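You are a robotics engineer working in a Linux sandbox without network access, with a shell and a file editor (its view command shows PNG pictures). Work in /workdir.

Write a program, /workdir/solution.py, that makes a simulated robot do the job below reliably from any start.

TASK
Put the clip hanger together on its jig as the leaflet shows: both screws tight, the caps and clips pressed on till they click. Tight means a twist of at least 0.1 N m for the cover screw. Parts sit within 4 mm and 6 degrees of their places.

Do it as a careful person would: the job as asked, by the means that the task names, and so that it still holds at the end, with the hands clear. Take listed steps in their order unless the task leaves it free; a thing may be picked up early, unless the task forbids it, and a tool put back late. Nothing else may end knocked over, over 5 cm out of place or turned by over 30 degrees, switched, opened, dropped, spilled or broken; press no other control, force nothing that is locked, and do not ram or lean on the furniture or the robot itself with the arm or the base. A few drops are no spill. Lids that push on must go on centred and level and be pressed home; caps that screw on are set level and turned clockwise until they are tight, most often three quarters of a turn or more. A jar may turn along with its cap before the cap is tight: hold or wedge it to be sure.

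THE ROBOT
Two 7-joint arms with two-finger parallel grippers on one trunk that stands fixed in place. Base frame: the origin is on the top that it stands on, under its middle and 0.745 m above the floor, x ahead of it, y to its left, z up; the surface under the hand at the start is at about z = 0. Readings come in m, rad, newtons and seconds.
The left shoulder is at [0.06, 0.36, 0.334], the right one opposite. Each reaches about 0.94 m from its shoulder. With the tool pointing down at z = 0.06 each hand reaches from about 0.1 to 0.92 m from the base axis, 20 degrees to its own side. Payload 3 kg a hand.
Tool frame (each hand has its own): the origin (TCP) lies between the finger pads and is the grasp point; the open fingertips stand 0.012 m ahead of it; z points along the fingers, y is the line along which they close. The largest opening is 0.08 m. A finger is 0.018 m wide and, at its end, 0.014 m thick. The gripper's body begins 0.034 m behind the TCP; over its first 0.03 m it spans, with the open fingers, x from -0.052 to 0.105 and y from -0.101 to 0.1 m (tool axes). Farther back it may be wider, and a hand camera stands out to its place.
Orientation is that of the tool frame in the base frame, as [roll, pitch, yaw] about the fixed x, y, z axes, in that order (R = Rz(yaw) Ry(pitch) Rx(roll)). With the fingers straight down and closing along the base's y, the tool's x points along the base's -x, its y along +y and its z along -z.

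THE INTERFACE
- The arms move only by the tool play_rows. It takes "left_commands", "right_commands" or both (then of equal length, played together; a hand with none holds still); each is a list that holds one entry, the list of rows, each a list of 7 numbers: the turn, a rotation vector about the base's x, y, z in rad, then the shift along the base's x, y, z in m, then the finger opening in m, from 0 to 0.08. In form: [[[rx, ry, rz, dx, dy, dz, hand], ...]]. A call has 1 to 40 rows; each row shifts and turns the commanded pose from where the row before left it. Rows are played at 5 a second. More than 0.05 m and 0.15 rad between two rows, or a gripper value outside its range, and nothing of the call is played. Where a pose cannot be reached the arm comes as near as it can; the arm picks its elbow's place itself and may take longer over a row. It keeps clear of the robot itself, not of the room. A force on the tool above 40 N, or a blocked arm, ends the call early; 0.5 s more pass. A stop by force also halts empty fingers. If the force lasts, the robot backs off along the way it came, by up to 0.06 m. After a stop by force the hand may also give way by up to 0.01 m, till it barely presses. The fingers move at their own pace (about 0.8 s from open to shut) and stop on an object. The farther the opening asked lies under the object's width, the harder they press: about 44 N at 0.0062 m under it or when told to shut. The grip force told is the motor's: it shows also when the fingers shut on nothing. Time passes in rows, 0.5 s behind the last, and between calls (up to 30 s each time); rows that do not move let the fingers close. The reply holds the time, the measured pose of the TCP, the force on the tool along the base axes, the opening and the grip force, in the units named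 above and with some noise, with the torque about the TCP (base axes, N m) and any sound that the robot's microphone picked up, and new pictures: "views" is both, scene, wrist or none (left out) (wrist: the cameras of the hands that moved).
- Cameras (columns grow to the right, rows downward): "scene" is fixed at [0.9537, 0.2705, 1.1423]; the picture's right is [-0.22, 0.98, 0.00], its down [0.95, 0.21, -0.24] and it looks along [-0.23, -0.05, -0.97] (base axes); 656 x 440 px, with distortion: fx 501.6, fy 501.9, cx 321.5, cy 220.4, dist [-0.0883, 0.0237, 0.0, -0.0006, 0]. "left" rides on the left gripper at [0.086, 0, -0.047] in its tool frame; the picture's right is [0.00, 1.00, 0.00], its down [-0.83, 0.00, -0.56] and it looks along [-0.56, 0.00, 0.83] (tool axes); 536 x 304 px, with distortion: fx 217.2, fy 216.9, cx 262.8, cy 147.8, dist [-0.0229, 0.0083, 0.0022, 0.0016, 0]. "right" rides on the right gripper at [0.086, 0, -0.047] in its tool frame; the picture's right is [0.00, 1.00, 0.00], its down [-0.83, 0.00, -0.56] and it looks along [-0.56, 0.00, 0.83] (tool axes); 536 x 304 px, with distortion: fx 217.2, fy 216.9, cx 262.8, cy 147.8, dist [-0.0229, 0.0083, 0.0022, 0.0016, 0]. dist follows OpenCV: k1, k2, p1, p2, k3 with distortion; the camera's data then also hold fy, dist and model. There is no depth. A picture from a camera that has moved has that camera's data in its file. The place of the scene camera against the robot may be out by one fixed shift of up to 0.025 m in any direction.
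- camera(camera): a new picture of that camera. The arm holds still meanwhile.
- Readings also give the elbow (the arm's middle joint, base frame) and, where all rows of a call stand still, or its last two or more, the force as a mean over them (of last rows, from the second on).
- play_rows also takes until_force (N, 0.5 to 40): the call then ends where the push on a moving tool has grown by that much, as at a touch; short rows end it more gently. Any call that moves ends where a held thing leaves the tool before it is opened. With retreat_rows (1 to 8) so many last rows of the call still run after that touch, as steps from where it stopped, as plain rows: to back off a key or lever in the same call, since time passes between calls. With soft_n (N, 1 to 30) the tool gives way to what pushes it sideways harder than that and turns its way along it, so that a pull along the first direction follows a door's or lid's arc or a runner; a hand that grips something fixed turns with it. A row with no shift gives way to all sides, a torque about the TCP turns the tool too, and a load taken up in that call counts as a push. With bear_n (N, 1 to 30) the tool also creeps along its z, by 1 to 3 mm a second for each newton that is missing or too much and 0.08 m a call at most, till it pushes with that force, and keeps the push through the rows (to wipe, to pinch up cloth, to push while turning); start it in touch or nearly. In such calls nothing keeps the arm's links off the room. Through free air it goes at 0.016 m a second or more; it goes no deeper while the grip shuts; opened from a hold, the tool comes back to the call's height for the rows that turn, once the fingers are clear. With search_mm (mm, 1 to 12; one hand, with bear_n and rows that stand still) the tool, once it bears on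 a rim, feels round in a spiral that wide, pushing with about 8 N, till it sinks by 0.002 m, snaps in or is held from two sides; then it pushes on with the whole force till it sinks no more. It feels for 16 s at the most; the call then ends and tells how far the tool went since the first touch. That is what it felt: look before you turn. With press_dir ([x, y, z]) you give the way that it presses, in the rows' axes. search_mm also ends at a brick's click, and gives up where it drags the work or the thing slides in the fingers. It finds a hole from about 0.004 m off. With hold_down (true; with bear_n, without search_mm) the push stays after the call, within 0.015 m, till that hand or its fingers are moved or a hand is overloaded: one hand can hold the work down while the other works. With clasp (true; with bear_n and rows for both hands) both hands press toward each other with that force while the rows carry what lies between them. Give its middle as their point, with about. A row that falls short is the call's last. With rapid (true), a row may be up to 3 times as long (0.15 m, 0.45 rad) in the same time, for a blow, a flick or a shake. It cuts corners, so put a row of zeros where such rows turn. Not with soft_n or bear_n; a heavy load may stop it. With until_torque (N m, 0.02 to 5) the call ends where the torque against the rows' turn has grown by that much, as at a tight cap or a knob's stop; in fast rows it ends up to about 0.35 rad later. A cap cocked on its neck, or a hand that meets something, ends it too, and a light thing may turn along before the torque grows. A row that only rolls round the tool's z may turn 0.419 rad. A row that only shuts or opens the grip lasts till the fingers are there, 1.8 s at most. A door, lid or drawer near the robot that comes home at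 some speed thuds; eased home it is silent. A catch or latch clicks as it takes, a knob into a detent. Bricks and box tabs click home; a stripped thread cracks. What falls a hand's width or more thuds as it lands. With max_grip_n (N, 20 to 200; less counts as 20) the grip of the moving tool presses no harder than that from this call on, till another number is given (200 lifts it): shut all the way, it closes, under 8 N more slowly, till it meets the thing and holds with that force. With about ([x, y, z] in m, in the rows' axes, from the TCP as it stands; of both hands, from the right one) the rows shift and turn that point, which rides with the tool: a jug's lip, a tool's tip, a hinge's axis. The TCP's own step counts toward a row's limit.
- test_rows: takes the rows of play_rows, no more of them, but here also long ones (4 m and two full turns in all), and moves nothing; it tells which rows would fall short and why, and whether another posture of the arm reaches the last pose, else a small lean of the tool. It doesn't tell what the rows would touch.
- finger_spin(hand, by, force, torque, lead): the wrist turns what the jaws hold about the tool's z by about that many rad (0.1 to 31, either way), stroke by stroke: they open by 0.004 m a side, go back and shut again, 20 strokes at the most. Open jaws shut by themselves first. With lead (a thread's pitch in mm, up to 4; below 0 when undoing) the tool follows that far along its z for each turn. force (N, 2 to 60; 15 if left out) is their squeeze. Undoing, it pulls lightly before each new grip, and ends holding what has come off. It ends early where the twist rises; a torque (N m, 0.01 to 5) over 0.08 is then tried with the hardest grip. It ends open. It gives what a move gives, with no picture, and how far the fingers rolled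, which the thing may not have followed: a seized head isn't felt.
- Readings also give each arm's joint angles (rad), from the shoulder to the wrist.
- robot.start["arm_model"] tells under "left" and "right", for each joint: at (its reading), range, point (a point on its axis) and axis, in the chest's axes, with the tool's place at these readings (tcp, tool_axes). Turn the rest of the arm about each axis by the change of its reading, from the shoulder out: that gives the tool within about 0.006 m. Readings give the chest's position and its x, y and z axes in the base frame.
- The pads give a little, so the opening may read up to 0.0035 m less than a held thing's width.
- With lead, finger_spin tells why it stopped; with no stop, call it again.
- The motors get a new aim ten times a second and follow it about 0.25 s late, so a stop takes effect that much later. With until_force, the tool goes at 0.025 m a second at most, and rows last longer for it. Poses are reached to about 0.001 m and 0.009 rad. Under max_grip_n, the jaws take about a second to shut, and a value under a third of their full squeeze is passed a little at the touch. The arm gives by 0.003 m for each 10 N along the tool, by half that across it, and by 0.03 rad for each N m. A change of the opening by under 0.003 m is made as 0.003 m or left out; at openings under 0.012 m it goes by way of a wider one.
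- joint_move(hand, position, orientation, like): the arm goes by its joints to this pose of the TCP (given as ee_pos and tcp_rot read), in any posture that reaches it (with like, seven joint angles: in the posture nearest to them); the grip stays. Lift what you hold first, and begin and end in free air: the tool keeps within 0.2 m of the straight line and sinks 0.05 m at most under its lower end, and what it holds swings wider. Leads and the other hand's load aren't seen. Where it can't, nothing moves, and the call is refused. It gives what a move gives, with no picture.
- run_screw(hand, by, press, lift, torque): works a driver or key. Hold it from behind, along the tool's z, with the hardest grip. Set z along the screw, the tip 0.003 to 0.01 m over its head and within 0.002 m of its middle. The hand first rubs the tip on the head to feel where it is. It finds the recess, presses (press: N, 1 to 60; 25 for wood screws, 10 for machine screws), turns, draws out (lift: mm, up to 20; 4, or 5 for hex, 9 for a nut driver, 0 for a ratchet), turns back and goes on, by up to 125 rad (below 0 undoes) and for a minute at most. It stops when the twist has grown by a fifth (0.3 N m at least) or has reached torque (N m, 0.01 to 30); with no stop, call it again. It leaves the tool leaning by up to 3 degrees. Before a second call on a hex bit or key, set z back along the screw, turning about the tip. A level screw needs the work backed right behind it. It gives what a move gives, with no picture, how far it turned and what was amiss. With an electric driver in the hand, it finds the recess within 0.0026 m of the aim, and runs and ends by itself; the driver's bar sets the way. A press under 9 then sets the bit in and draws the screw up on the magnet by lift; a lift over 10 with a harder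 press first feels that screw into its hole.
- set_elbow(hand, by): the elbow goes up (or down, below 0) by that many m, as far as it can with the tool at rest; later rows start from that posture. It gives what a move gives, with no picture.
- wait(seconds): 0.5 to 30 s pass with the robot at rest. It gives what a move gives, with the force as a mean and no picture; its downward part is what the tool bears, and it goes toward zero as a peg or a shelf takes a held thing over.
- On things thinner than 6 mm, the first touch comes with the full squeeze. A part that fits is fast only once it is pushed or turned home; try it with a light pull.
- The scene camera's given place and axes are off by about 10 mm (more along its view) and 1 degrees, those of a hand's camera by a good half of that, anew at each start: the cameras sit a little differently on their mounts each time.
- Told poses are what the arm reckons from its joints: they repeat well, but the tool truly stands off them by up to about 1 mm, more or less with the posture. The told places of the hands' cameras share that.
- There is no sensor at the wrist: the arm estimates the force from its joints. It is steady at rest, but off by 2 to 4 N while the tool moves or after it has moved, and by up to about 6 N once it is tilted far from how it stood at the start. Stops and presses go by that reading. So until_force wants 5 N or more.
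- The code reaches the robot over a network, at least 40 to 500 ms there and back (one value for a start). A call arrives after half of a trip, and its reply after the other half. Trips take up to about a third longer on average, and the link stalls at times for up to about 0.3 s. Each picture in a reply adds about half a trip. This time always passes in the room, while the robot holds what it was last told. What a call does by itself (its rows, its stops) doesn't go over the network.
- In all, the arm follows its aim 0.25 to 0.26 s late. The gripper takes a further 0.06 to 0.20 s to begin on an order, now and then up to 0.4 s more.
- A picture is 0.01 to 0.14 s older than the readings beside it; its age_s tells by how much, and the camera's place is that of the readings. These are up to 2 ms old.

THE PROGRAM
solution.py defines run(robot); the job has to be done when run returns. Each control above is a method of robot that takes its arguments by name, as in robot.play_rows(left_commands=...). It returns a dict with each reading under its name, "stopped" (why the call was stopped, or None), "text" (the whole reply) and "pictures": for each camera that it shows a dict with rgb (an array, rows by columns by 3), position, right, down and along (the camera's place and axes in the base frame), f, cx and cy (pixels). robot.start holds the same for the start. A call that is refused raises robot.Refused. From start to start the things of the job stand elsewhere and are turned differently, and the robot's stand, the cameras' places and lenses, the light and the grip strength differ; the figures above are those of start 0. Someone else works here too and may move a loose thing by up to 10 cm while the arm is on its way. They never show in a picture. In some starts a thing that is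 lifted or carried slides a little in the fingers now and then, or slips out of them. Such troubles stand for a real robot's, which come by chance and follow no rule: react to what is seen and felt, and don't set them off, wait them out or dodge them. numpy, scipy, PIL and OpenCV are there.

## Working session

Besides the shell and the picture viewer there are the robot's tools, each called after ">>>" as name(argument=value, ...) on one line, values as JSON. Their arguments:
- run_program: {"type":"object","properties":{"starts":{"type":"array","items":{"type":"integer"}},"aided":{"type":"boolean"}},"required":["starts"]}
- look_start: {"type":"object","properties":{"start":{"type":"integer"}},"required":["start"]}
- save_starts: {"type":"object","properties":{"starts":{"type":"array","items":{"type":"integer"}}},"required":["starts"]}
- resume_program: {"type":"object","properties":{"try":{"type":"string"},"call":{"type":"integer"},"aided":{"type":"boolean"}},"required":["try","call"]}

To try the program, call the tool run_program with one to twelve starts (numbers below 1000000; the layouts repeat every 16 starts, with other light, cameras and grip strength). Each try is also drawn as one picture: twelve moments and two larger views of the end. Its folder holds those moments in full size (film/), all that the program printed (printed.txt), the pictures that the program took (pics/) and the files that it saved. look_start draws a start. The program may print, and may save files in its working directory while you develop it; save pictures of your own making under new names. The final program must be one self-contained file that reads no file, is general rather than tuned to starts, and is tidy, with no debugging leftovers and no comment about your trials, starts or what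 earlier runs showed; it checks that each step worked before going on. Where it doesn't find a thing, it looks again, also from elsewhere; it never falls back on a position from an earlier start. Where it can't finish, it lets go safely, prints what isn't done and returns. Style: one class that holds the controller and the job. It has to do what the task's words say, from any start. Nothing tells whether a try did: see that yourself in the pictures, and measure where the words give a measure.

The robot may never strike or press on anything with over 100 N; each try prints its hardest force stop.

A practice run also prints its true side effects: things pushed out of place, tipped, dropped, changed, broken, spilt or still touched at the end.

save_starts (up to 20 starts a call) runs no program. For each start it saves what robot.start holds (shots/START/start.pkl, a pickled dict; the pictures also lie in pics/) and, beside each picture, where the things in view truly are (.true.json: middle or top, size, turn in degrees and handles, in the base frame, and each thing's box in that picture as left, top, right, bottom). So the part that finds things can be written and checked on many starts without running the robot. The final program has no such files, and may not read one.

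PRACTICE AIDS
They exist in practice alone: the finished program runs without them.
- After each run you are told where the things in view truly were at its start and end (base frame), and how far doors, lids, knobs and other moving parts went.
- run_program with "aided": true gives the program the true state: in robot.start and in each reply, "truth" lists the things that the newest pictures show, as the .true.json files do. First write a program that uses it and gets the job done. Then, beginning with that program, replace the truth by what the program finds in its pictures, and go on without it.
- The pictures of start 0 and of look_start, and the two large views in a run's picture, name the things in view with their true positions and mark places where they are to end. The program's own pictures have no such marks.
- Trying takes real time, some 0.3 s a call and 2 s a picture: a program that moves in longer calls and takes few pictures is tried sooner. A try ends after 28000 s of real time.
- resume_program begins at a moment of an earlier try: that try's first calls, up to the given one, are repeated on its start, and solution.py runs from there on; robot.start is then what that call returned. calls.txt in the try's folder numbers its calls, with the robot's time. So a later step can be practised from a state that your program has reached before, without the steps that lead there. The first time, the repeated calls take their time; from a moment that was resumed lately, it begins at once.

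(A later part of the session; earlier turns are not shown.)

```bash
cd /workdir && ls && wc -l src/* && cat build.py && cat lg.sh
```

```text
ba.py
build.py
dev.py
dv.py
ed.py
harness.py
kin.py
lg.sh
lib0.py
lst.py
meas.py
mont.py
pics
runs
shots
sol.py
solution.py
src
start0
t1.py
t10.py
t11.py
t12.py
t2.py
t3.py
t4.py
t5.py
t6.py
t7.py
t8.py
t9.py
v
x_cap.py
x_dev.py
x_fix.py
x_job.py
x_prep.py
x_screw.py
x_spin.py
x_survey.py
x_tol.py
  126 src/a_geometry.py
  154 src/b_models.py
   45 src/c_camera.py
  375 src/d_vision.py
  154 src/e_robot.py
  102 src/f_plan.py
  143 src/g_survey.py
  194 src/h_pick.py
  200 src/i_fit.py
 1493 total
import sys,glob,pickle,zlib,base64
src=''.join(open(f).read() for f in sorted(glob.glob('/workdir/src/*.py')))
open('/workdir/sol.py','w').write(src)
args=sys.argv[1:]; state='None'
if '-r' in args:
    i=args.index('-r'); a,b=args[i+1].split('_'); d=glob.glob(f'/workdir/runs/{int(a):03d}_start{b}')[0]; raw=open(f'{d}/state_{args[i+2]}.pkl','rb').read()
    print('resume',d.split('/')[-1],'call',pickle.loads(raw)[0]); state=repr(base64.b64encode(zlib.compress(raw)).decode()); args=args[:i]
if args:
    src+='\n\n_STATE='+state+'\n'+open('/workdir/harness.py').read()+'\n\n'+''.join(open(f).read()+'\n' for f in args)
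open('/workdir/solution.py','w').write(src)
compile(src,'solution.py','exec')
#!/bin/bash
# lg.sh RUN_START [from-pattern] [n] [exclude]
d=$(ls -d /workdir/runs/$(printf %03d ${1%_*})_start${1#*_})
sed -n "/${2:-.}/,\$p" $d/log.txt | grep -vE "${4:-spot|  fit|raiseelbow|travel|survey|settle|ease |setfing}" | sed -E 's/ +/ /g; s/row [0-9]+ \((left|right) hand\): //; s/views=wrist //; s/until_//g; s/\.00//g' | cut -c1-${5:-170} | head -${3:-60}
```

```bash
cd /workdir && cat src/a_geometry.py src/b_models.py
```

```text
"""Puts the clip hanger together on its jig.

Lengths are in mm, angles in degrees and poses are 4 x 4 matrices in the base frame. The jig's frame has its
origin on the table under the middle of the yoke's nest, x along the yoke and y toward the hook.
"""
from types import SimpleNamespace

import cv2
import numpy as np
from scipy import ndimage
from scipy.optimize import least_squares
from scipy.spatial import cKDTree
from scipy.spatial.transform import Rotation

inv = np.linalg.inv
norm = np.linalg.norm


# ---------------------------------------------------------------- geometry

def shift(x=0.0, y=0.0, z=0.0):
    matrix = np.eye(4)
    matrix[:3, 3] = x, y, z
    return matrix


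def spin(x=0.0, y=0.0, z=0.0):
    """The turn by a rotation vector."""
    matrix = np.eye(4)
    matrix[:3, :3] = cv2.Rodrigues(np.radians([x, y, z], dtype=float))[0]
    return matrix


def frame(x=0.0, y=0.0, z=0.0, yaw=0.0):
    return shift(x, y, z) @ spin(z=yaw)


def turn_of(pose):
    return Rotation.from_matrix(pose[:3, :3]).as_rotvec(degrees=True)


def yaw_of(pose):
    return np.degrees(np.arctan2(pose[1, 0] - pose[0, 1], pose[0, 0] + pose[1, 1]))


def tilt_of(pose):
    return np.degrees(np.arccos(np.clip(pose[2, 2], -1, 1)))


def level(pose):
    return frame(*pose[:3, 3], yaw_of(pose))


def wrap(angle):
    return (angle + 180) % 360 - 180


def apply(pose, points):
    return np.asarray(points, float) @ pose[:3, :3].T + pose[:3, 3]


def unit(vectors):
    return vectors / np.maximum(norm(vectors, axis=-1, keepdims=True), 1e-9)


def nudge(pose, step):
    """The pose shifted by step[:3] and turned about its origin by step[3:], both along the base's axes."""
    moved = spin(*step[3:6]) @ pose
    moved[:3, 3] = pose[:3, 3] + step[:3]
    return moved


def gap(start, end):
    """The step by which nudge takes start to end."""
    return np.r_[end[:3, 3] - start[:3, 3], turn_of(end @ inv(start))]


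def best_of(trials):
    """Of tuples that begin with a score, the one with the highest."""
    return max(trials, key=lambda trial: trial[0])


def box(x, y, length, width):
    return [(x + sx * length / 2, y + sy * width / 2) for sx, sy in ((-1, -1), (1, -1), (1, 1), (-1, 1))]


def arc(x, y, radius, angles):
    return [(x + radius * np.cos(a), y + radius * np.sin(a)) for a in np.radians(angles)]


def disc(x, y, diameter):
    return arc(x, y, diameter / 2, np.arange(0, 360, 20))


def mirrored(outline):
    return [(-x, y) for x, y in outline[::-1]]


def strip(a, b, width):
    """The outline of a straight piece from a to b."""
    a, b = np.array(a, float), np.array(b, float)
    side = unit(b - a)[::-1] * [width / 2, -width / 2]
    return [a + side, b + side, b - side, a - side]


def rim(outline, z, step=4.0, trim=3.0):
    """Edge samples (point, outward normal, tangent) along a counter-clockwise outline, clear of its corners."""
    corners = np.array(outline, float)
    samples = []
    for a, b in zip(corners, np.roll(corners, -1, axis=0)):
        length, along = norm(b - a), unit(b - a)
        count = max(1, round((length - 2 * trim) / step))
        for s in length / 2 + (np.arange(count) - (count - 1) / 2) * (length - 2 * trim) / count:
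            samples.append([*(a + s * along), z, along[1], -along[0], 0, *along, 0])
    return np.array(samples)


def bore(x, y, diameter, z, count=14):
    """Edge samples round a hole; their normals point into it."""
    return np.array([[x + c * diameter / 2, y + s * diameter / 2, z, -c, -s, 0, -s, c, 0]
                     for c, s in arc(0, 0, 1, np.arange(count) * 360 / count)])


def carried(pose, edges):
    """Edge samples as they lie in the frame in which their thing has this pose."""
    return np.c_[apply(pose, edges[:, :3]), edges[:, 3:6] @ pose[:3, :3].T, edges[:, 6:] @ pose[:3, :3].T]


# ---------------------------------------------------------------- the robot and the work

HANDS = ("left", "right")
DOWN = np.diag([-1.0, 1.0, -1.0, 1.0])
LENS = np.array([-86.0, 0.0, 47.0])
SIGHT = np.array([0.5624, 0.0, -0.8269])
TIP = 12.0
WIDE = 80.0
STIFFNESS = 2.4
JOINT_MARGINS = [0.15] * 6 + [0.03]
PARKS = {"left": frame(430, 620, 320), "right": frame(430, -480, 320)}
CORNER = np.array([-200.0, -900.0])
BODY = np.array([(x, y, z) for x in (-30, -10, 10, 30) for y in range(-102, 103, 12) for z in (34, 95)]
                + [(x, y, z) for x in (43, 55) for y in (-15, 0, 15) for z in (43, 83)]
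                + [(x, y, z) for x in (-112, -101, -90, -78) for y in (-17, -6, 6, 17) for z in (50, 85)]
                + [(x, 0, 70) for x in (-66, -54, -42)]
                + [(x, y, z) for x, y in disc(0, 0, 110) for z in (100, 160)], float)
BALL = np.array([(0, 0, -1)] + [(x, y, z) for radius, z in ((1.41, -0.71), (2, 0)) for x, y in disc(0, 0, radius)[::2]])


def model(solids, edges=None, grips=(), colours=(), face=(), levels=(0, 0), turn=360, rods=()):
    """A thing's shape in its own frame.

    solids: convex prisms (outline, bottom, top); edges: what the cameras measure; grips: how it can be held;
    face: the outlines that have its colours from above, between the two levels; turn: its symmetry;
    rods: its round brass pieces (one end, the other end, radius).
    """
    skin = [(*point, z) for outline, low, high in solids for z in (low, high)
            for a, b in zip(outline, np.roll(outline, -1, axis=0))
            for point in np.linspace(a, b, int(norm(b - a) / 10) + 1, endpoint=False)]
    low, high = np.min(skin, axis=0), np.max(skin, axis=0)
    prisms = [np.array([(x, y, z) for x, y in outline for z in (low, high)], float) for outline, low, high in solids]
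    return SimpleNamespace(prisms=prisms, edges=edges, grips=grips, colours=colours, face=face, levels=levels, turn=turn,
                           rods=rods, skin=np.array(skin), middle=(low + high) / 2, size=norm(high - low))


def grip(x, y, z, yaws, width, slack, cost=0.0):
    """Grips at one place, with the fingertips down at z or up to slack higher; those at no cost suit assembly."""
    return [SimpleNamespace(pose=frame(x, y, z, yaw), width=width, slack=slack, cost=cost, play=2) for yaw in yaws]


def screw_model():
    """A lying screw is moved in any grip; to stand it up, the leaning fingers take its head by their tips."""
    grips = grip(3, 0, 0.5, [0, 180], 11, 2, 1) + grip(1, 0, 0.5, [30, -30, 150, -150], 14, 2, 2)
    grips += grip(0, 0, 0.5, [90, -90], 17, 2, 2) + grip(0, 0, 0.5, [60, -60, 120, -120], 17, 2, 2.5)
    for each in grips:
        each.pose, each.play = inv(LYING) @ each.pose, 8
    upright, = grip(0, 0, 13, [0], 11, 0)
    upright.pose = upright.pose @ spin(y=-29) @ shift(-4, 0, -2.3)
    return model([(disc(0, 0, 4.4), 0, 2), (disc(0, 0, 5.6), 2, 11), (disc(0, 0, 11), 11, 15)], None, grips + [upright],
                 turn=1)


def arm_model(side):
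    def sided(outline):
        return outline if side > 0 else mirrored(outline)

    root = sided([(9, -18), (55, -20), (60, 16), (9, 18)])
    limb = sided([(55, -20), (165, -75), (182, -72), (184, -54), (60, 16)])
    outline = sided([(9, -18), (55, -20), (165, -75), (182, -72), (184, -54), (60, 16), (9, 18)])
    outward = 90 + 90 * side
    return model([(root, 0, 14), (limb, 0, 14), (disc(side * STUD[0], STUD[1], 6), 14, 33)],
                 np.vstack([rim(outline, 14, trim=5), bore(side * 24, 0, 11.5, 14, 20), bore(side * 46, 0, 5.7, 14)]),
                 grip(side * 35, -1, 4, [outward], 36, 3) + grip(side * 35, -1, 4, [outward + 180], 36, 3, 2)
                 + [each for x, y, width, cost in ((85, -17, 33, 1), (115, -32, 31, 1), (150, -51, 29, 2))
                    for each in grip(side * x, y, 3, [-side * 28, 180 - side * 28], width, 6.5, cost)]
                 + grip(side * STUD[0], STUD[1], 16, ROUND, 6, 2, 5), ["wood", "brass"], [root, limb], (1, 13))


def hook_model():
    block = box(0, 0, 16.1, 32.4)
    path = [(0, 19), (0, 44), (4, 51.9)] + arc(0, 77.8, 23.8, np.linspace(-50, 205, 14))
    wire = [strip(a, b, 3.6) for a, b in zip(path, path[1:])]
    return model([(block, 0, 14)] + [(piece, 5.8, 9.4) for piece in wire],
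                 np.vstack([rim(block, 14, 2.5, 2.5), bore(0, 0, 6.3, 14)]),
                 grip(0, 16, 3, [-90], 16, 4) + grip(0, 5, 3, [-90, 90], 16, 7, 1), ["brass", "wire"], [block] + wire,
                 (6, 7), rods=[((*a, 7.6), (*b, 7.6), 1.8) for a, b in zip(path, path[1:])])


def bar_model():
    half = [(137, -35), (177, -7), (177, 10), (160, 10), (130, -21)]
    pieces = [box(0, -28, 270, 14), half, mirrored(half)]
    return model([(piece, 0, 12) for piece in pieces] + [(box(x, -28, 4, 13), 12, 15) for x in RIDGES],
                 np.vstack([rim(half + mirrored(half), 12, 6, 5)]),
                 grip(0, -28, 2, [0, 180], 14, 3) + [each for x, cost in ((-30, 0.6), (30, 0.6), (-55, 0.9), (55, 0.9))
                    for each in grip(x, -28, 2, [0, 180], 14, 3, cost)], ["brown"], pieces, (1, 11),
                 rods=[((x, -34, 13.2), (x, -22, 13.2), 2.1) for x in RIDGES])


LYING = shift(z=4.3) @ spin(y=74) @ shift(z=-7.5)
ROUND = range(0, 360, 30)
STUD = 166.0, -59.8
RIDGES = -100, -70, 70, 100
PLATE_TOP = 12.0
PLATE = box(0, -11, 390, 200)
BLOCKS = ([(box(x, y, 24, 6), PLATE_TOP, 16.4) for x in (-35, 35) for y in (-22, 22)]
          + [(box(x, 0, 6, 24), PLATE_TOP, 16.4) for x in (-60, 60)]
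          + [(box(x, -55, 40, 40), PLATE_TOP, 16.2) for x in (-160, 160)] + [(box(0, 78, 64, 8), PLATE_TOP, 21.8)])
GUIDES = [(side * x, y) for side in (-1, 1) for x, y in ((5.5, 38), (131, -21), (115, -57))]
BOLTS = [(side * 183, y) for side in (-1, 1) for y in (77, 30)]
FITTINGS = (BLOCKS + [(disc(x, y, 7), PLATE_TOP, 31) for x, y in GUIDES]
            + [(disc(x, y, 14), PLATE_TOP, 14) for x, y in BOLTS])
BOARD_BLOCKS = [(box(-35, 103.5, 60, 8), 8, 18), (box(-35, -83, 20, 84), 8, 17),
                (box(40, 47, 38, 10), 8, 18), (box(40, 117, 38, 10), 8, 18)]
FLAT = box(0, 0, 110, 34)
MODELS = {
    "jig": model([(PLATE, 0, PLATE_TOP)] + FITTINGS, np.vstack([rim(outline, z, trim=2.0) for outline, _, z in BLOCKS]),
                 (), ["wood"], [outline for outline, _, _ in BLOCKS], (14, 16)),
    "blocks": model(FITTINGS),
    "plate": model([(PLATE, 0, PLATE_TOP)], None, (), ["green"], [PLATE], (8, PLATE_TOP), 180),
    "board": model([(box(0, 0, 140, 295), 0, 8)] + BOARD_BLOCKS, 
                   np.vstack([rim(outline, z) for outline, _, z in BOARD_BLOCKS[:2]]), (), ["wood", "brass"],
                   [box(0, 0, 140, 295)], (2, 8), 180),
    "leaflet": model([(box(0, y, 430, 9), 0, min(272, 20 + 1.73 * y)) for y in range(-4, 165, 8)]
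                     + [(box(0, 180, 430, 40), 0, 10)]),
    "screwdriver": model([(disc(0, 0, 95), 0, 40), (disc(0, 0, 60), 0, 108)], None, (), ["red"],
                         [disc(0, 0, 34)], (75, 95), 1),
    "base": model([(disc(0, 0, 190), 0, 700)]),
    "yoke": model([(FLAT, 0, 4), (disc(0, 0, 5.5), 4, 15.5)] + [(disc(x, 0, 10), 4, 18) for x in (-24, 24)]
                  + [(disc(x, 0, 4.5), 4, 23) for x in (-46, 46)],
                  np.vstack([rim(FLAT, 4, trim=4)] + [bore(x, 0, 5.1, 18) for x in (-24, 24)]),
                  grip(0, 0, 0.5, [0, 180], 34, 1.2)
                  + [each for x in (-24, 24) for each in grip(x, 0, 6, [-30, 0, 30, 150, 180, 210], 10, 4, 1)],
                  ["brass"], [FLAT], (1, 4), 180),
    "hook": hook_model(),
    "right arm": arm_model(1),
    "left arm": arm_model(-1),
    "cover": model([(FLAT, 0, 5)],
                   np.vstack([rim(FLAT, 5, trim=4)] + [bore(side * x, 0, diameter, 5) for side in (-1, 1)
                                                       for x, diameter in ((24, 6.6), (46, 5.8))]),
                   grip(0, 0, 0.5, [0, 180], 34, 1.5), ["brass"], [FLAT], (1, 4), 180),
    "screw": screw_model(),
    "bar": bar_model(),
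    "cap": model([(disc(0, 0, 16), 0, 13), (disc(0, 0, 12.8), 13, 15.5)],
                 bore(0, 0, 12.8, 15, 24) * [1, 1, 1, -1, -1, 1, 1, 1, 1], grip(0, 0, 5, ROUND, 16, 3),
                 ["brass"], [disc(0, 0, 16)], (3, 11), 1),
    "clip": model([(box(0, -10, 24, 61.5), 0, 14)], rim(box(0, -10, 24, 61.5), 14, 3, 2.5),
                  grip(0, -10, 5, [0, 180], 61.5, 3) + grip(0, -10, 4, [90, -90], 24, 4, 1), (),
                  [box(0, -10, 24, 61.5)], (0, 14))}

PANELS = ([(-94, 35), (30, 15), (44, 64), (-80, 84)], box(126.5, 49, 115, 58),
          [(-197, 216), (-114, 202), (-105, 235), (-187, 248)], [(-196, 32), (-115, 18), (-106, 49), (-188, 64)],
          box(-100, 120, 200, 46), [(5, 120), (87, 106), (96, 139), (14, 152)], box(0, 204, 200, 41),
          [(106, 120), (187, 106), (197, 139), (115, 152)], [(106, 207), (188, 193), (197, 226), (115, 239)])
PARTS = ["cover", "yoke", "right arm", "left arm", "bar", "hook", "cap", "cap", "clip", "clip", "screw", "screw"]
SURE = {"clip": 0.66, "screw": 0.5, "hook": 0.4, "cap": 0.5}
NEAR = {"bar": 220, "left arm": 160, "right arm": 160, "screw": 100, "cap": 110, "clip": 120}
ACROSS = {"clip": 0, "bar": 90}
SLIDES = [(x, z, pitch) for x in (-5, 0, 5) for z in (0, -4, -8) for pitch in (-9, 0, 9)]
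LEVEL = 5, 5, 0.01, 0.01, 0.01, 5
FREE = 5, 5, 5, 8, 8, 5
HELD = 2, 1, 1.5, 0.5, 3, 1
```

```bash
cd /workdir && cat src/c_camera.py src/d_vision.py
```

```text
# ---------------------------------------------------------------- pictures

def project(view, points):
    """Pixels of points in the base frame; points behind the camera land far outside the picture."""
    local = (points - view.pose[:3, 3]) @ view.pose[:3, :3]
    depth = np.maximum(local[..., 2], 1.0)
    flat = local[..., :2] / depth[..., None]
    inner = flat / np.maximum(norm(flat, axis=-1, keepdims=True) / 1.5, 1)
    x, y = inner[..., 0], inner[..., 1]
    k1, k2, p1, p2, k3 = view.lens
    r = x * x + y * y
    scale = r * (k1 + r * (k2 + r * k3))
    bend = x * scale + 2 * p1 * x * y + p2 * (r + 2 * x * x), y * scale + p1 * (r + 2 * y * y) + 2 * p2 * x * y
    pixels = (flat + np.stack(bend, -1)) * view.matrix.diagonal()[:2] + view.matrix[:2, 2]
    return np.where(local[..., 2:] > 1.0, pixels, -1e4)


def shadow(view, prism):
    """The outline in the picture of that part of a convex body which lies in front of the camera."""
    depth = (prism - view.pose[:3, 3]) @ view.pose[:3, 2] - 5
    front, back = np.flatnonzero(depth > 0), np.flatnonzero(depth <= 0)
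    cuts = [prism[a] + (prism[b] - prism[a]) * depth[a] / (depth[a] - depth[b]) for a in front for b in back]
    if not len(front):
        return np.full((1, 1, 2), -999, np.int32)
    return cv2.convexHull(project(view, np.vstack([prism[front]] + cuts)).round().astype(np.int32))


def ground(view, pixels, z):
    """Where the rays through pixels meet the level plane at height z."""
    flat = cv2.undistortPoints(np.asarray(pixels, float).reshape(-1, 1, 2), view.matrix, view.lens)[:, 0]
    rays = np.c_[flat, np.ones(len(flat))] @ view.pose[:3, :3].T
    return view.pose[:3, 3] + rays * ((z - view.pose[2, 3]) / np.minimum(rays[:, 2:], -1e-3))


def sample(image, pixels, smooth=cv2.INTER_LINEAR):
    """The image's values at an array of pixels of any shape; zero outside the image."""
    pixels = np.asarray(pixels, np.float32)
    values = cv2.remap(image, pixels.reshape(-1, pixels.shape[-2], 2), None, smooth)
    return values.reshape(pixels.shape[:-1] + image.shape[2:])


def ramp(values, low, high):
    return np.clip((values - low) / (high - low), 0, 1)


RED = np.float32([1, 0, 0])
YELLOW = np.float32([0.7, 0.7, -1.4])
TINTS = {"bar": np.float32([2, -2, 0])}


def colours(rgb, cast):
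    """Maps from 0 to 1 of the work's colours in a picture with this colour cast."""
    rgb = cv2.GaussianBlur(rgb, (0, 0), 0.7) + 4
    warm = np.log(rgb[..., 0] / rgb[..., 1]) - cast[0]
    yellow = np.log(rgb[..., 1] / rgb[..., 2]) - cast[1]
    light = rgb.mean(2)
    warm = np.maximum(warm, 0.19 * ramp(rgb[..., 0], 240, 255) * ramp(yellow, 0.15, 0.3) - (rgb[..., 0] < 240))
    brass = ramp(yellow - 2 * warm + ramp(rgb[..., 1], 220, 245), 0.12, 0.26) * ramp(warm, -0.1, -0.04)
    brass *= ramp(yellow, 0.2, 0.35) * ramp(light, 25, 40)
    brown = ramp(1.2 * warm - yellow, -0.06, 0.03)
    wood = np.float32(ramp(warm, 0.04, 0.11) * ramp(yellow, 0.14, 0.26) * ramp(light, 25, 45) * (1 - brown))
    maps = {"green": ramp(-warm, 0.08, 0.16) * ramp(yellow, 0.03, 0.1) * ramp(light, 15, 25),
            "wood": wood * (1 - brass),
            "brass": brass,
            "wire": cv2.morphologyEx(wood, cv2.MORPH_TOPHAT, np.ones((7, 7))),
            "brown": brown * ramp(warm, 0.1, 0.22) * ramp(-warm, -0.8, -0.65),
            "red": ramp(warm - yellow, 0.3, 0.45) * ramp(light, 15, 25),
            "print": ramp(-warm, 0.0, 0.06) * ramp(yellow, 0.04, 0.1),
            "grey": ramp(-np.hypot(warm, yellow), -0.16, -0.08)}
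    return {name: np.float32(image) for name, image in maps.items()}


def cast_of(rgb):
    """The colour cast of a picture, from its greyest pixels."""
    rgb = cv2.blur(rgb, (3, 3)).reshape(-1, 3) + 4
    chroma = -np.diff(np.log(rgb[(rgb.mean(1) > 55) & (rgb.mean(1) < 200)]))
    cast = np.zeros(2)
    for reach in (0.22, 0.12, 0.06):
        cast = np.median(chroma[norm(chroma - cast, axis=1) < reach], axis=0)
    return cast


def masked(view, things, margin):
    """The view without the pixels that show these things, or lie within about margin mm of them."""
    clear = view.clear.copy()
    for thing in things:
        distance = norm(apply(thing.pose, thing.model.middle) - view.pose[:3, 3])
        grown = min(int(2 * margin * view.matrix[0, 0] / distance), 60)
        for prism in thing.model.prisms:
            hull = shadow(view, apply(thing.pose, prism))
            cv2.fillConvexPoly(clear, hull, 0)
            cv2.polylines(clear, [hull], True, 0, grown + 1)
    return SimpleNamespace(**{**vars(view), "clear": clear})


def plane(centre, reach, cell, z):
    """A square grid of points on the level plane at height z; x grows with the column and y with the row."""
    steps = np.arange(-reach, reach + cell, cell)
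    return np.stack(np.broadcast_arrays(centre[0] + steps[None], centre[1] + steps[:, None], z), -1)


def match(flat, template, grid, yaws):
    """Slides and turns a template over a map on a grid; returns the best score and its pose."""
    middle = (len(template) - 1) / 2
    trials = []
    for yaw in yaws:
        turned = cv2.warpAffine(template, cv2.getRotationMatrix2D((middle, middle), -yaw, 1), template.shape)
        _, score, _, (column, row) = cv2.minMaxLoc(cv2.filter2D(flat, -1, turned, borderType=cv2.BORDER_CONSTANT))
        trials.append((score, frame(*grid[row, column, :2], 0, yaw)))
    return best_of(trials)


def stencil(outlines, cell, band=6.0, slack=2.0):
    """A template that is positive inside the outlines and negative in a band around them; a perfect fit gives 1."""
    fine = cell / 3
    half = 3 * int((max(norm(outline, axis=1).max() for outline in outlines) + slack + band) / cell + 2) + 1
    inside = np.zeros((2 * half + 1,) * 2, np.uint8)
    for outline in outlines:
        cv2.fillPoly(inside, [np.round((np.array(outline) / fine + half) * 16).astype(np.int32)], 1, shift=4)
    away = ndimage.distance_transform_edt(1 - inside) * fine
    around = (away > slack) & (away <= slack + band)
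    weights = np.float32(0.5 * inside / inside.sum() - 0.5 * around / around.sum())
    return 9 * cv2.resize(weights, None, fx=1 / 3, fy=1 / 3, interpolation=cv2.INTER_AREA)


def evidence(view, kind):
    return np.minimum(sum(view.maps[colour] for colour in MODELS[kind].colours), 1)


def mosaic(views, images, grid):
    """The images laid out on the grid; where they overlap, the one that looks straight down counts most."""
    total, weights = 0, 1e-9
    for view, image in zip(views, images):
        pixels = project(view, grid)
        steepness = (view.pose[2, 3] / norm(grid - view.pose[:3, 3], axis=2)) ** 8
        weight = np.float32(steepness * (sample(view.clear, pixels) > 0.99))
        total, weights = total + weight * sample(image, pixels), weights + weight
    return np.float32(total / weights)


def gradient(image):
    return np.dstack([cv2.Scharr(np.float32(image), -1, *axis) / 32 for axis in ((1, 0), (0, 1))])


def slopes(rgb, clear):
    """The direction in which a picture gets darker, fading out where it is nearly even."""
    field = -gradient(cv2.GaussianBlur(np.log(rgb[..., 2] + rgb[..., 0] + 20), (0, 0), 0.9))
    return np.float32(field / np.hypot(norm(field, axis=2), 0.04)[..., None] * clear[..., None])


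def spot_colour(views, kind, centre, reach, floor, cell, yaws=None):
    """The likeliest pose of a part that lies at the height floor, by its colour, after its score."""
    part = MODELS[kind]
    images = [2 * evidence(view, kind) - 1 for view in views]
    grid = plane(centre, reach + part.size / 2, cell, floor)
    flat = np.minimum(*(mosaic(views, images, grid + (0, 0, z)) for z in part.levels))
    template = stencil([np.array(outline) - part.middle[:2] for outline in part.face], cell)
    if yaws is None:
        yaws = np.linspace(0, part.turn, int(part.turn * part.size / cell / 200) + 1, endpoint=False)
    score, pose = match(flat, template, grid, yaws)
    return score, pose @ shift(*-part.middle[:2], floor)


def spot_clip(view, centre, reach, floor):
    """The likeliest pose of a clip, by how much darker it gets all round its grey top, after its score."""
    part, cell = MODELS["clip"], 1.25
    grid = plane(centre, reach + part.size / 2, cell, floor + part.levels[1])
    pixels = project(view, grid)
    grey = cv2.dilate(sample(view.maps["grey"], pixels), np.ones((3, 3)))
    seen = cv2.erode(np.float32(sample(view.clear, pixels) > 0.99), np.ones((5, 5)))
    field = slopes(np.abs(sample(view.rgb, pixels)), seen * grey)
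    outflow = gradient(field[..., 0])[..., 0] + gradient(field[..., 1])[..., 1]
    outline = np.array(part.face[0]) - part.middle[:2]
    inside = np.maximum(stencil([outline], cell), 0)
    template = inside / inside.max() * cell / cv2.arcLength(np.float32(outline), True)
    score, pose = match(outflow, template, grid, range(0, 180, 5))
    return score, pose @ shift(*-part.middle[:2], floor)


def spot_screw(view, centre, reach, floor):
    """The likeliest place of a screw, as a small grey speck on a bright ground, after its score."""
    grid = plane(centre, reach + 20, 1.0, floor + 6)
    pixels = project(view, grid)
    seen = np.float32(sample(view.clear, pixels) > 0.99)
    rgb, grey = sample(view.rgb, pixels), cv2.dilate(sample(view.maps["grey"], pixels), np.ones((5, 5)))
    bright = max(np.percentile(view.rgb[..., 2], 75), 50)
    field = gradient(cv2.GaussianBlur(rgb[..., 2] / bright, (0, 0), 1.0))
    x, y = np.moveaxis(field, 2, 0) * cv2.erode(seen, np.ones((7, 7))) * grey
    a, b, c = (cv2.GaussianBlur(product, (0, 0), 4.0) for product in (x * x, x * y, y * y))
    strength = np.sqrt(np.maximum((a + c) / 2 - np.hypot((a - c) / 2, b), 0))
    lit = cv2.blur((rgb.max(2) > 0.45 * bright) * seen, (41, 41)) / np.maximum(cv2.blur(seen, (41, 41)), 0.1)
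    _, score, _, (column, row) = cv2.minMaxLoc(strength * ramp(lit, 0.45, 0.6))
    return 10 * score, shift(*grid[row, column, :2], floor) @ LYING


def silhouette(view, part, pose):
    """Edge samples, in the part's frame, along its outline as the camera sees it."""
    eye = apply(inv(pose), view.pose[:3, 3])
    hulls, samples = [], []
    for prism in part.prisms:
        pixels = np.float32(project(view, apply(pose, prism)))
        ring = cv2.convexHull(pixels, returnPoints=False).ravel()
        hulls.append(pixels[ring])
        for a, b in zip(ring, np.roll(ring, -1)):
            tangent = unit(prism[b] - prism[a])
            normal = unit(np.cross(tangent, prism[a] - eye))
            normal *= np.sign(normal @ (prism[a] - prism.mean(0)))
            count = min(round(norm(pixels[b] - pixels[a]) / 4 + 0.2), 40)
            samples += [[*(prism[a] + (k + 0.5) / count * (prism[b] - prism[a])), *normal, *tangent] for k in range(count)]
    samples = np.array(samples).reshape(-1, 9)
    beside = project(view, apply(pose, samples[:, :3] + 0.8 * samples[:, 3:6]))
    return samples[[all(cv2.pointPolygonTest(hull, tuple(pixel), False) < 0 for hull in hulls) for pixel in beside]]


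def flanks(view, part, pose):
    """Edge samples, in the part's frame, along both sides of its rods as the camera sees them."""
    eye = apply(inv(pose), view.pose[:3, 3])
    samples = []
    for a, b, radius in part.rods:
        along = unit(np.subtract(b, a))
        for point in np.linspace(a, b, max(int(norm(np.subtract(b, a)) / 4), 2) + 2)[1:-1]:
            normal = unit(np.cross(along, point - eye))
            samples += [[*(point + side * radius * normal), *(side * normal), *along] for side in (-1, 1)]
    return np.array(samples)


def layers_of(view, kind, pose):
    """What fit needs to find a part in a view."""
    part = MODELS[kind]
    layers = [(view, view.rgb @ TINTS.get(kind, RED), part.edges)]
    return layers + [(view, view.rgb @ YELLOW, flanks(view, part, pose))] if part.rods else layers


def traced(view, edges, pose):
    """The pixels of edge samples, with the directions along the edge and outward across it."""
    pixels, ahead, outside = (project(view, apply(pose, edges[:, :3] + step))
                              for step in (0, 0.2 * edges[:, 6:], 0.2 * edges[:, 3:6]))
    along = unit(ahead - pixels)
    across = along[:, ::-1] * [1, -1]
    return pixels, along, across * np.sign(((outside - pixels) * across).sum(1))[:, None]


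def search(views, part, poses, reach, step):
    """Tries the poses at level shifts up to reach; returns how well the best one's edges show, and that pose."""
    offsets = plane((0, 0), reach, step, 0).reshape(-1, 3)
    fields = [slopes(view.rgb, view.clear) for view in views]
    trials = []
    for pose in poses:
        scores = 0
        for view, field in zip(views, fields):
            edges = silhouette(view, part, pose) if part.edges is None else part.edges
            if len(edges):
                pixels = project(view, apply(pose, edges[:, :3]) + offsets[:, None])
                scores = scores + (sample(field, pixels) * traced(view, edges, pose)[2]).sum(2).mean(1) / len(views)
        trials.append((np.max(scores), shift(*offsets[np.argmax(scores)]) @ pose))
    return best_of(trials)


def find_edges(view, image, edges, pose, reach):
    """Seeks each edge sample, bright inside and dark outside, within reach pixels along its normal.

    Returns the pixels found, the normals in the picture, the contrast and whether the sample is in sight.
    """
    pixels, along, across = traced(view, edges, pose)
    steps = np.arange(-reach - 0.75, reach + 0.76, 0.25)
    line = pixels[:, None] + steps[:, None] * across[:, None]
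    profile = sum(sample(image, line + side * along[:, None], cv2.INTER_CUBIC) for side in (-0.7, 0, 0.7)) / 3
    fall = profile[:, :-4] - profile[:, 4:]
    peaks = np.where((fall[:, 1:-1] >= fall[:, :-2]) & (fall[:, 1:-1] >= fall[:, 2:]), fall[:, 1:-1], 0)
    index = (peaks * (1 - 0.4 * (steps[3:-3] / reach) ** 2)).argmax(1)
    rows = np.arange(len(edges))
    before, top, after = (fall[rows, index + k] for k in range(3))
    offset = steps[3:-3][index] + np.clip(0.125 * (before - after) / np.minimum(before - 2 * top + after, -1e-6),
                                          -0.25, 0.25)
    seen = sample(view.clear, line).min(1) > 0.99
    return pixels + offset[:, None] * across, across, peaks[rows, index] * seen, seen


def misfit(view, edges, pose, found):
    """How many pixels each edge that was found lies from where the pose puts it."""
    pixels, across, contrast, _ = found
    return ((project(view, apply(pose, edges[:, :3])) - pixels) * across).sum(1)[contrast > 4]


def fit(layers, pose, spread, reaches):
    """Refines a pose by edges; layers holds triples of a view, an image of it and the edge samples to seek there.

    spread tells how far each of the pose's six numbers may be off, along the thing's own axes.
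    Returns the pose and the share of the edges in sight that agree with it.
    """
    spread = np.array(spread, float)
    x = np.zeros(6)
    for reach in reaches:
        found = [find_edges(view, image, edges, pose @ nudge(np.eye(4), x), reach) for view, image, edges in layers]

        def residuals(x):
            trial = pose @ nudge(np.eye(4), x)
            return np.concatenate([misfit(view, edges, trial, each) for (view, _, edges), each in zip(layers, found)]
                                  + [x / spread])

        x = least_squares(residuals, x, loss="cauchy", f_scale=0.25 * max(reach, 2), x_scale=spread, max_nfev=10).x
    errors = np.abs(residuals(x)[:-6])
    return pose @ nudge(np.eye(4), x), ramp(-errors, -1.3, -0.3).sum() / max(sum(seen.sum() for *_, seen in found), 8)


def calibrate(views, guesses, leeway):
    """Fits the camera's error on its mount and the jig's place to pictures of the jig's blocks."""
    edges = MODELS["jig"].edges
    spread = np.r_[6, 6, 6, 1, 1, 1, leeway, leeway, leeway / 4]
    found = []
    for view, guess in zip(views, guesses):
        own, _ = fit([(view, view.rgb @ RED, edges)], guess, (30, 30, 10, 3, 3, 5), (5, 3, 2, 1.5))
        found.append(find_edges(view, view.rgb @ RED, edges, own, 1.5))

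    def jig_at(x):
        return guesses[0] @ frame(x[6], x[7], 0, x[8])

    def residuals(x):
        for view in views:
            view.pose = view.told @ nudge(np.eye(4), x[:6])
        return np.concatenate([misfit(view, edges, jig_at(x), each) for view, each in zip(views, found)]
                              + [0.5 * x / spread])

    x = np.zeros(9)
    for loss in ("linear", "soft_l1"):
        x = least_squares(residuals, x, loss=loss, f_scale=0.3, x_scale=spread).x
    return nudge(np.eye(4), x[:6]), jig_at(x), np.median(np.abs(residuals(x)))


def find_leaflet(views, jig):
    """Finds the leaflet on its stand, somewhere behind the jig, by the green panels on its paper."""
    spots = np.array([(u, v) for u in range(-203, 204, 14) for v in range(4, 270, 12)], float)
    inside = np.any([[cv2.pointPolygonTest(np.float32(panel), tuple(spot), False) > 0 for spot in spots]
                     for panel in PANELS], axis=0)
    weights = np.where(inside, 1 / inside.sum(), -1 / (~inside).sum())
    face = np.c_[spots[:, 0], spots[:, 1] * 0.5, 6 + spots[:, 1] * 0.866]
    maps = [cv2.GaussianBlur(view.maps["print"] * view.clear, (0, 0), 1.5) for view in views]
    best = jig @ shift(0, 270)
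    for reach, step, turn in ((360, 12, 6), (18, 4, 1.5), (6, 2, 0.5)):
        steps = np.arange(-reach, reach + 1, step)
        offsets = np.array([(x, y, 0) for x in steps for y in steps if abs(y) < 200], float)
        trials = []
        for yaw in turn * np.arange(-6, 7):
            points = apply(best, offsets[:, None] + apply(spin(z=yaw), face))
            scores = sum(sample(image, project(view, points)) @ weights for view, image in zip(views, maps))
            trials.append((scores.max(), best @ frame(*offsets[scores.argmax()], yaw)))
        score, best = best_of(trials)
    return score, best


def spot(views, kind, centre, reach, floor):
    """The likeliest pose of a part within reach of the centre, after its score."""
    if MODELS[kind].colours:
        cell = np.clip(reach / 200, 1.0, 3.0) if MODELS[kind].size < 200 else 2.0 + (reach > 200)
        return spot_colour(views, kind, centre, reach, floor, cell)
    finder = spot_clip if kind == "clip" else spot_screw
    return best_of([finder(view, *((centre, reach) if reach < 330 else (view.pose[:2, 3], 330)), floor)
                    for view in views])


def refine(views, kind, pose, spread):
    """A part's exact pose from a rough one, and the share of its edges that agree with it."""
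    part = MODELS[kind]
    share = 0
    if part.colours:
        images = [100 * cv2.GaussianBlur(evidence(view, kind), (0, 0), 0.8) for view in views]
        for reaches in ((9, 6), (4, 2)):
            pose, share = fit([(view, image, silhouette(view, part, pose)) for view, image in zip(views, images)],
                              pose, spread, reaches)
    if part.edges is not None:
        pose, share = fit([layer for view in views for layer in layers_of(view, kind, pose)], pose, spread, (4, 2.5, 1.5))
    return pose, share


def refine_screw(views, middle, floor):
    """The pose of a screw that lies near the middle, after how well its outline shows."""
    part = MODELS["screw"]
    score, pose = search(views, part, [frame(*middle[:2], floor, yaw) @ LYING for yaw in range(0, 360, 15)], 5, 0.7)
    for reaches in ((3, 2), (2, 1.5)):
        layers = [(view, view.rgb @ RED, carried(LYING, silhouette(view, part, pose))) for view in views]
        pose = fit(layers, pose @ inv(LYING), LEVEL, reaches)[0] @ LYING
    return score, pose


def patch(view, pose, points):
    """The picture's brightness at points in a thing's frame, and whether nearly all of them are in sight."""
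    pixels = project(view, apply(pose, points))
    return sample(view.rgb, pixels, cv2.INTER_CUBIC).mean(-1).clip(0) + 5, sample(view.clear, pixels).mean() > 0.9


def darkness(views, pose):
    """How dark a brass plate is where the cover has its outer holes and the yoke has pins, from 0 to 1."""
    trials = [(-np.inf, 0)]
    for view in views:
        patches = [patch(view, pose, plane((x, 0), 7, 0.5, 4)) for x in (-46, 46)]
        if all(seen for _, seen in patches):
            trials.append((-norm(view.pose[:3, 3] - pose[:3, 3]),
                           1 - np.mean([np.percentile(light, 3) / np.median(light) for light, _ in patches])))
    return best_of(trials)[1]


def jaw_sign(view, pose):
    """Above zero if a clip has its jaw where its pose puts it, below zero if at the other end.

    The jaw's half is the shorter one, and from the side it shows a dark band over a bright line.
    """
    eye = apply(inv(pose), view.pose[:3, 3])
    rises = []
    for low in (-37, -5):
        light, seen = patch(view, pose, np.array([[(np.sign(eye[0]) * 12, low + y, z) for y in range(23)]
                                                  for z in np.arange(12, 0, -0.5)]))
        profile = np.log(np.median(light, axis=1))
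        rises.append((profile - np.minimum.accumulate(profile)).max() if seen else np.nan)
    offsets = np.linspace(-3, 3, 61)
    light, seen = patch(view, pose, np.array([[(x, y - 10, 14) for x in range(-8, 9)] for y in offsets]))
    groove = offsets[ndimage.gaussian_filter1d(light.mean(1), 4).argmin()] * seen
    aside = abs(eye[0]) > 12 + eye[2] / 5
    return aside * np.nan_to_num(rises[0] - rises[1]) - 0.5 * groove * (abs(groove) < 2.5)
```

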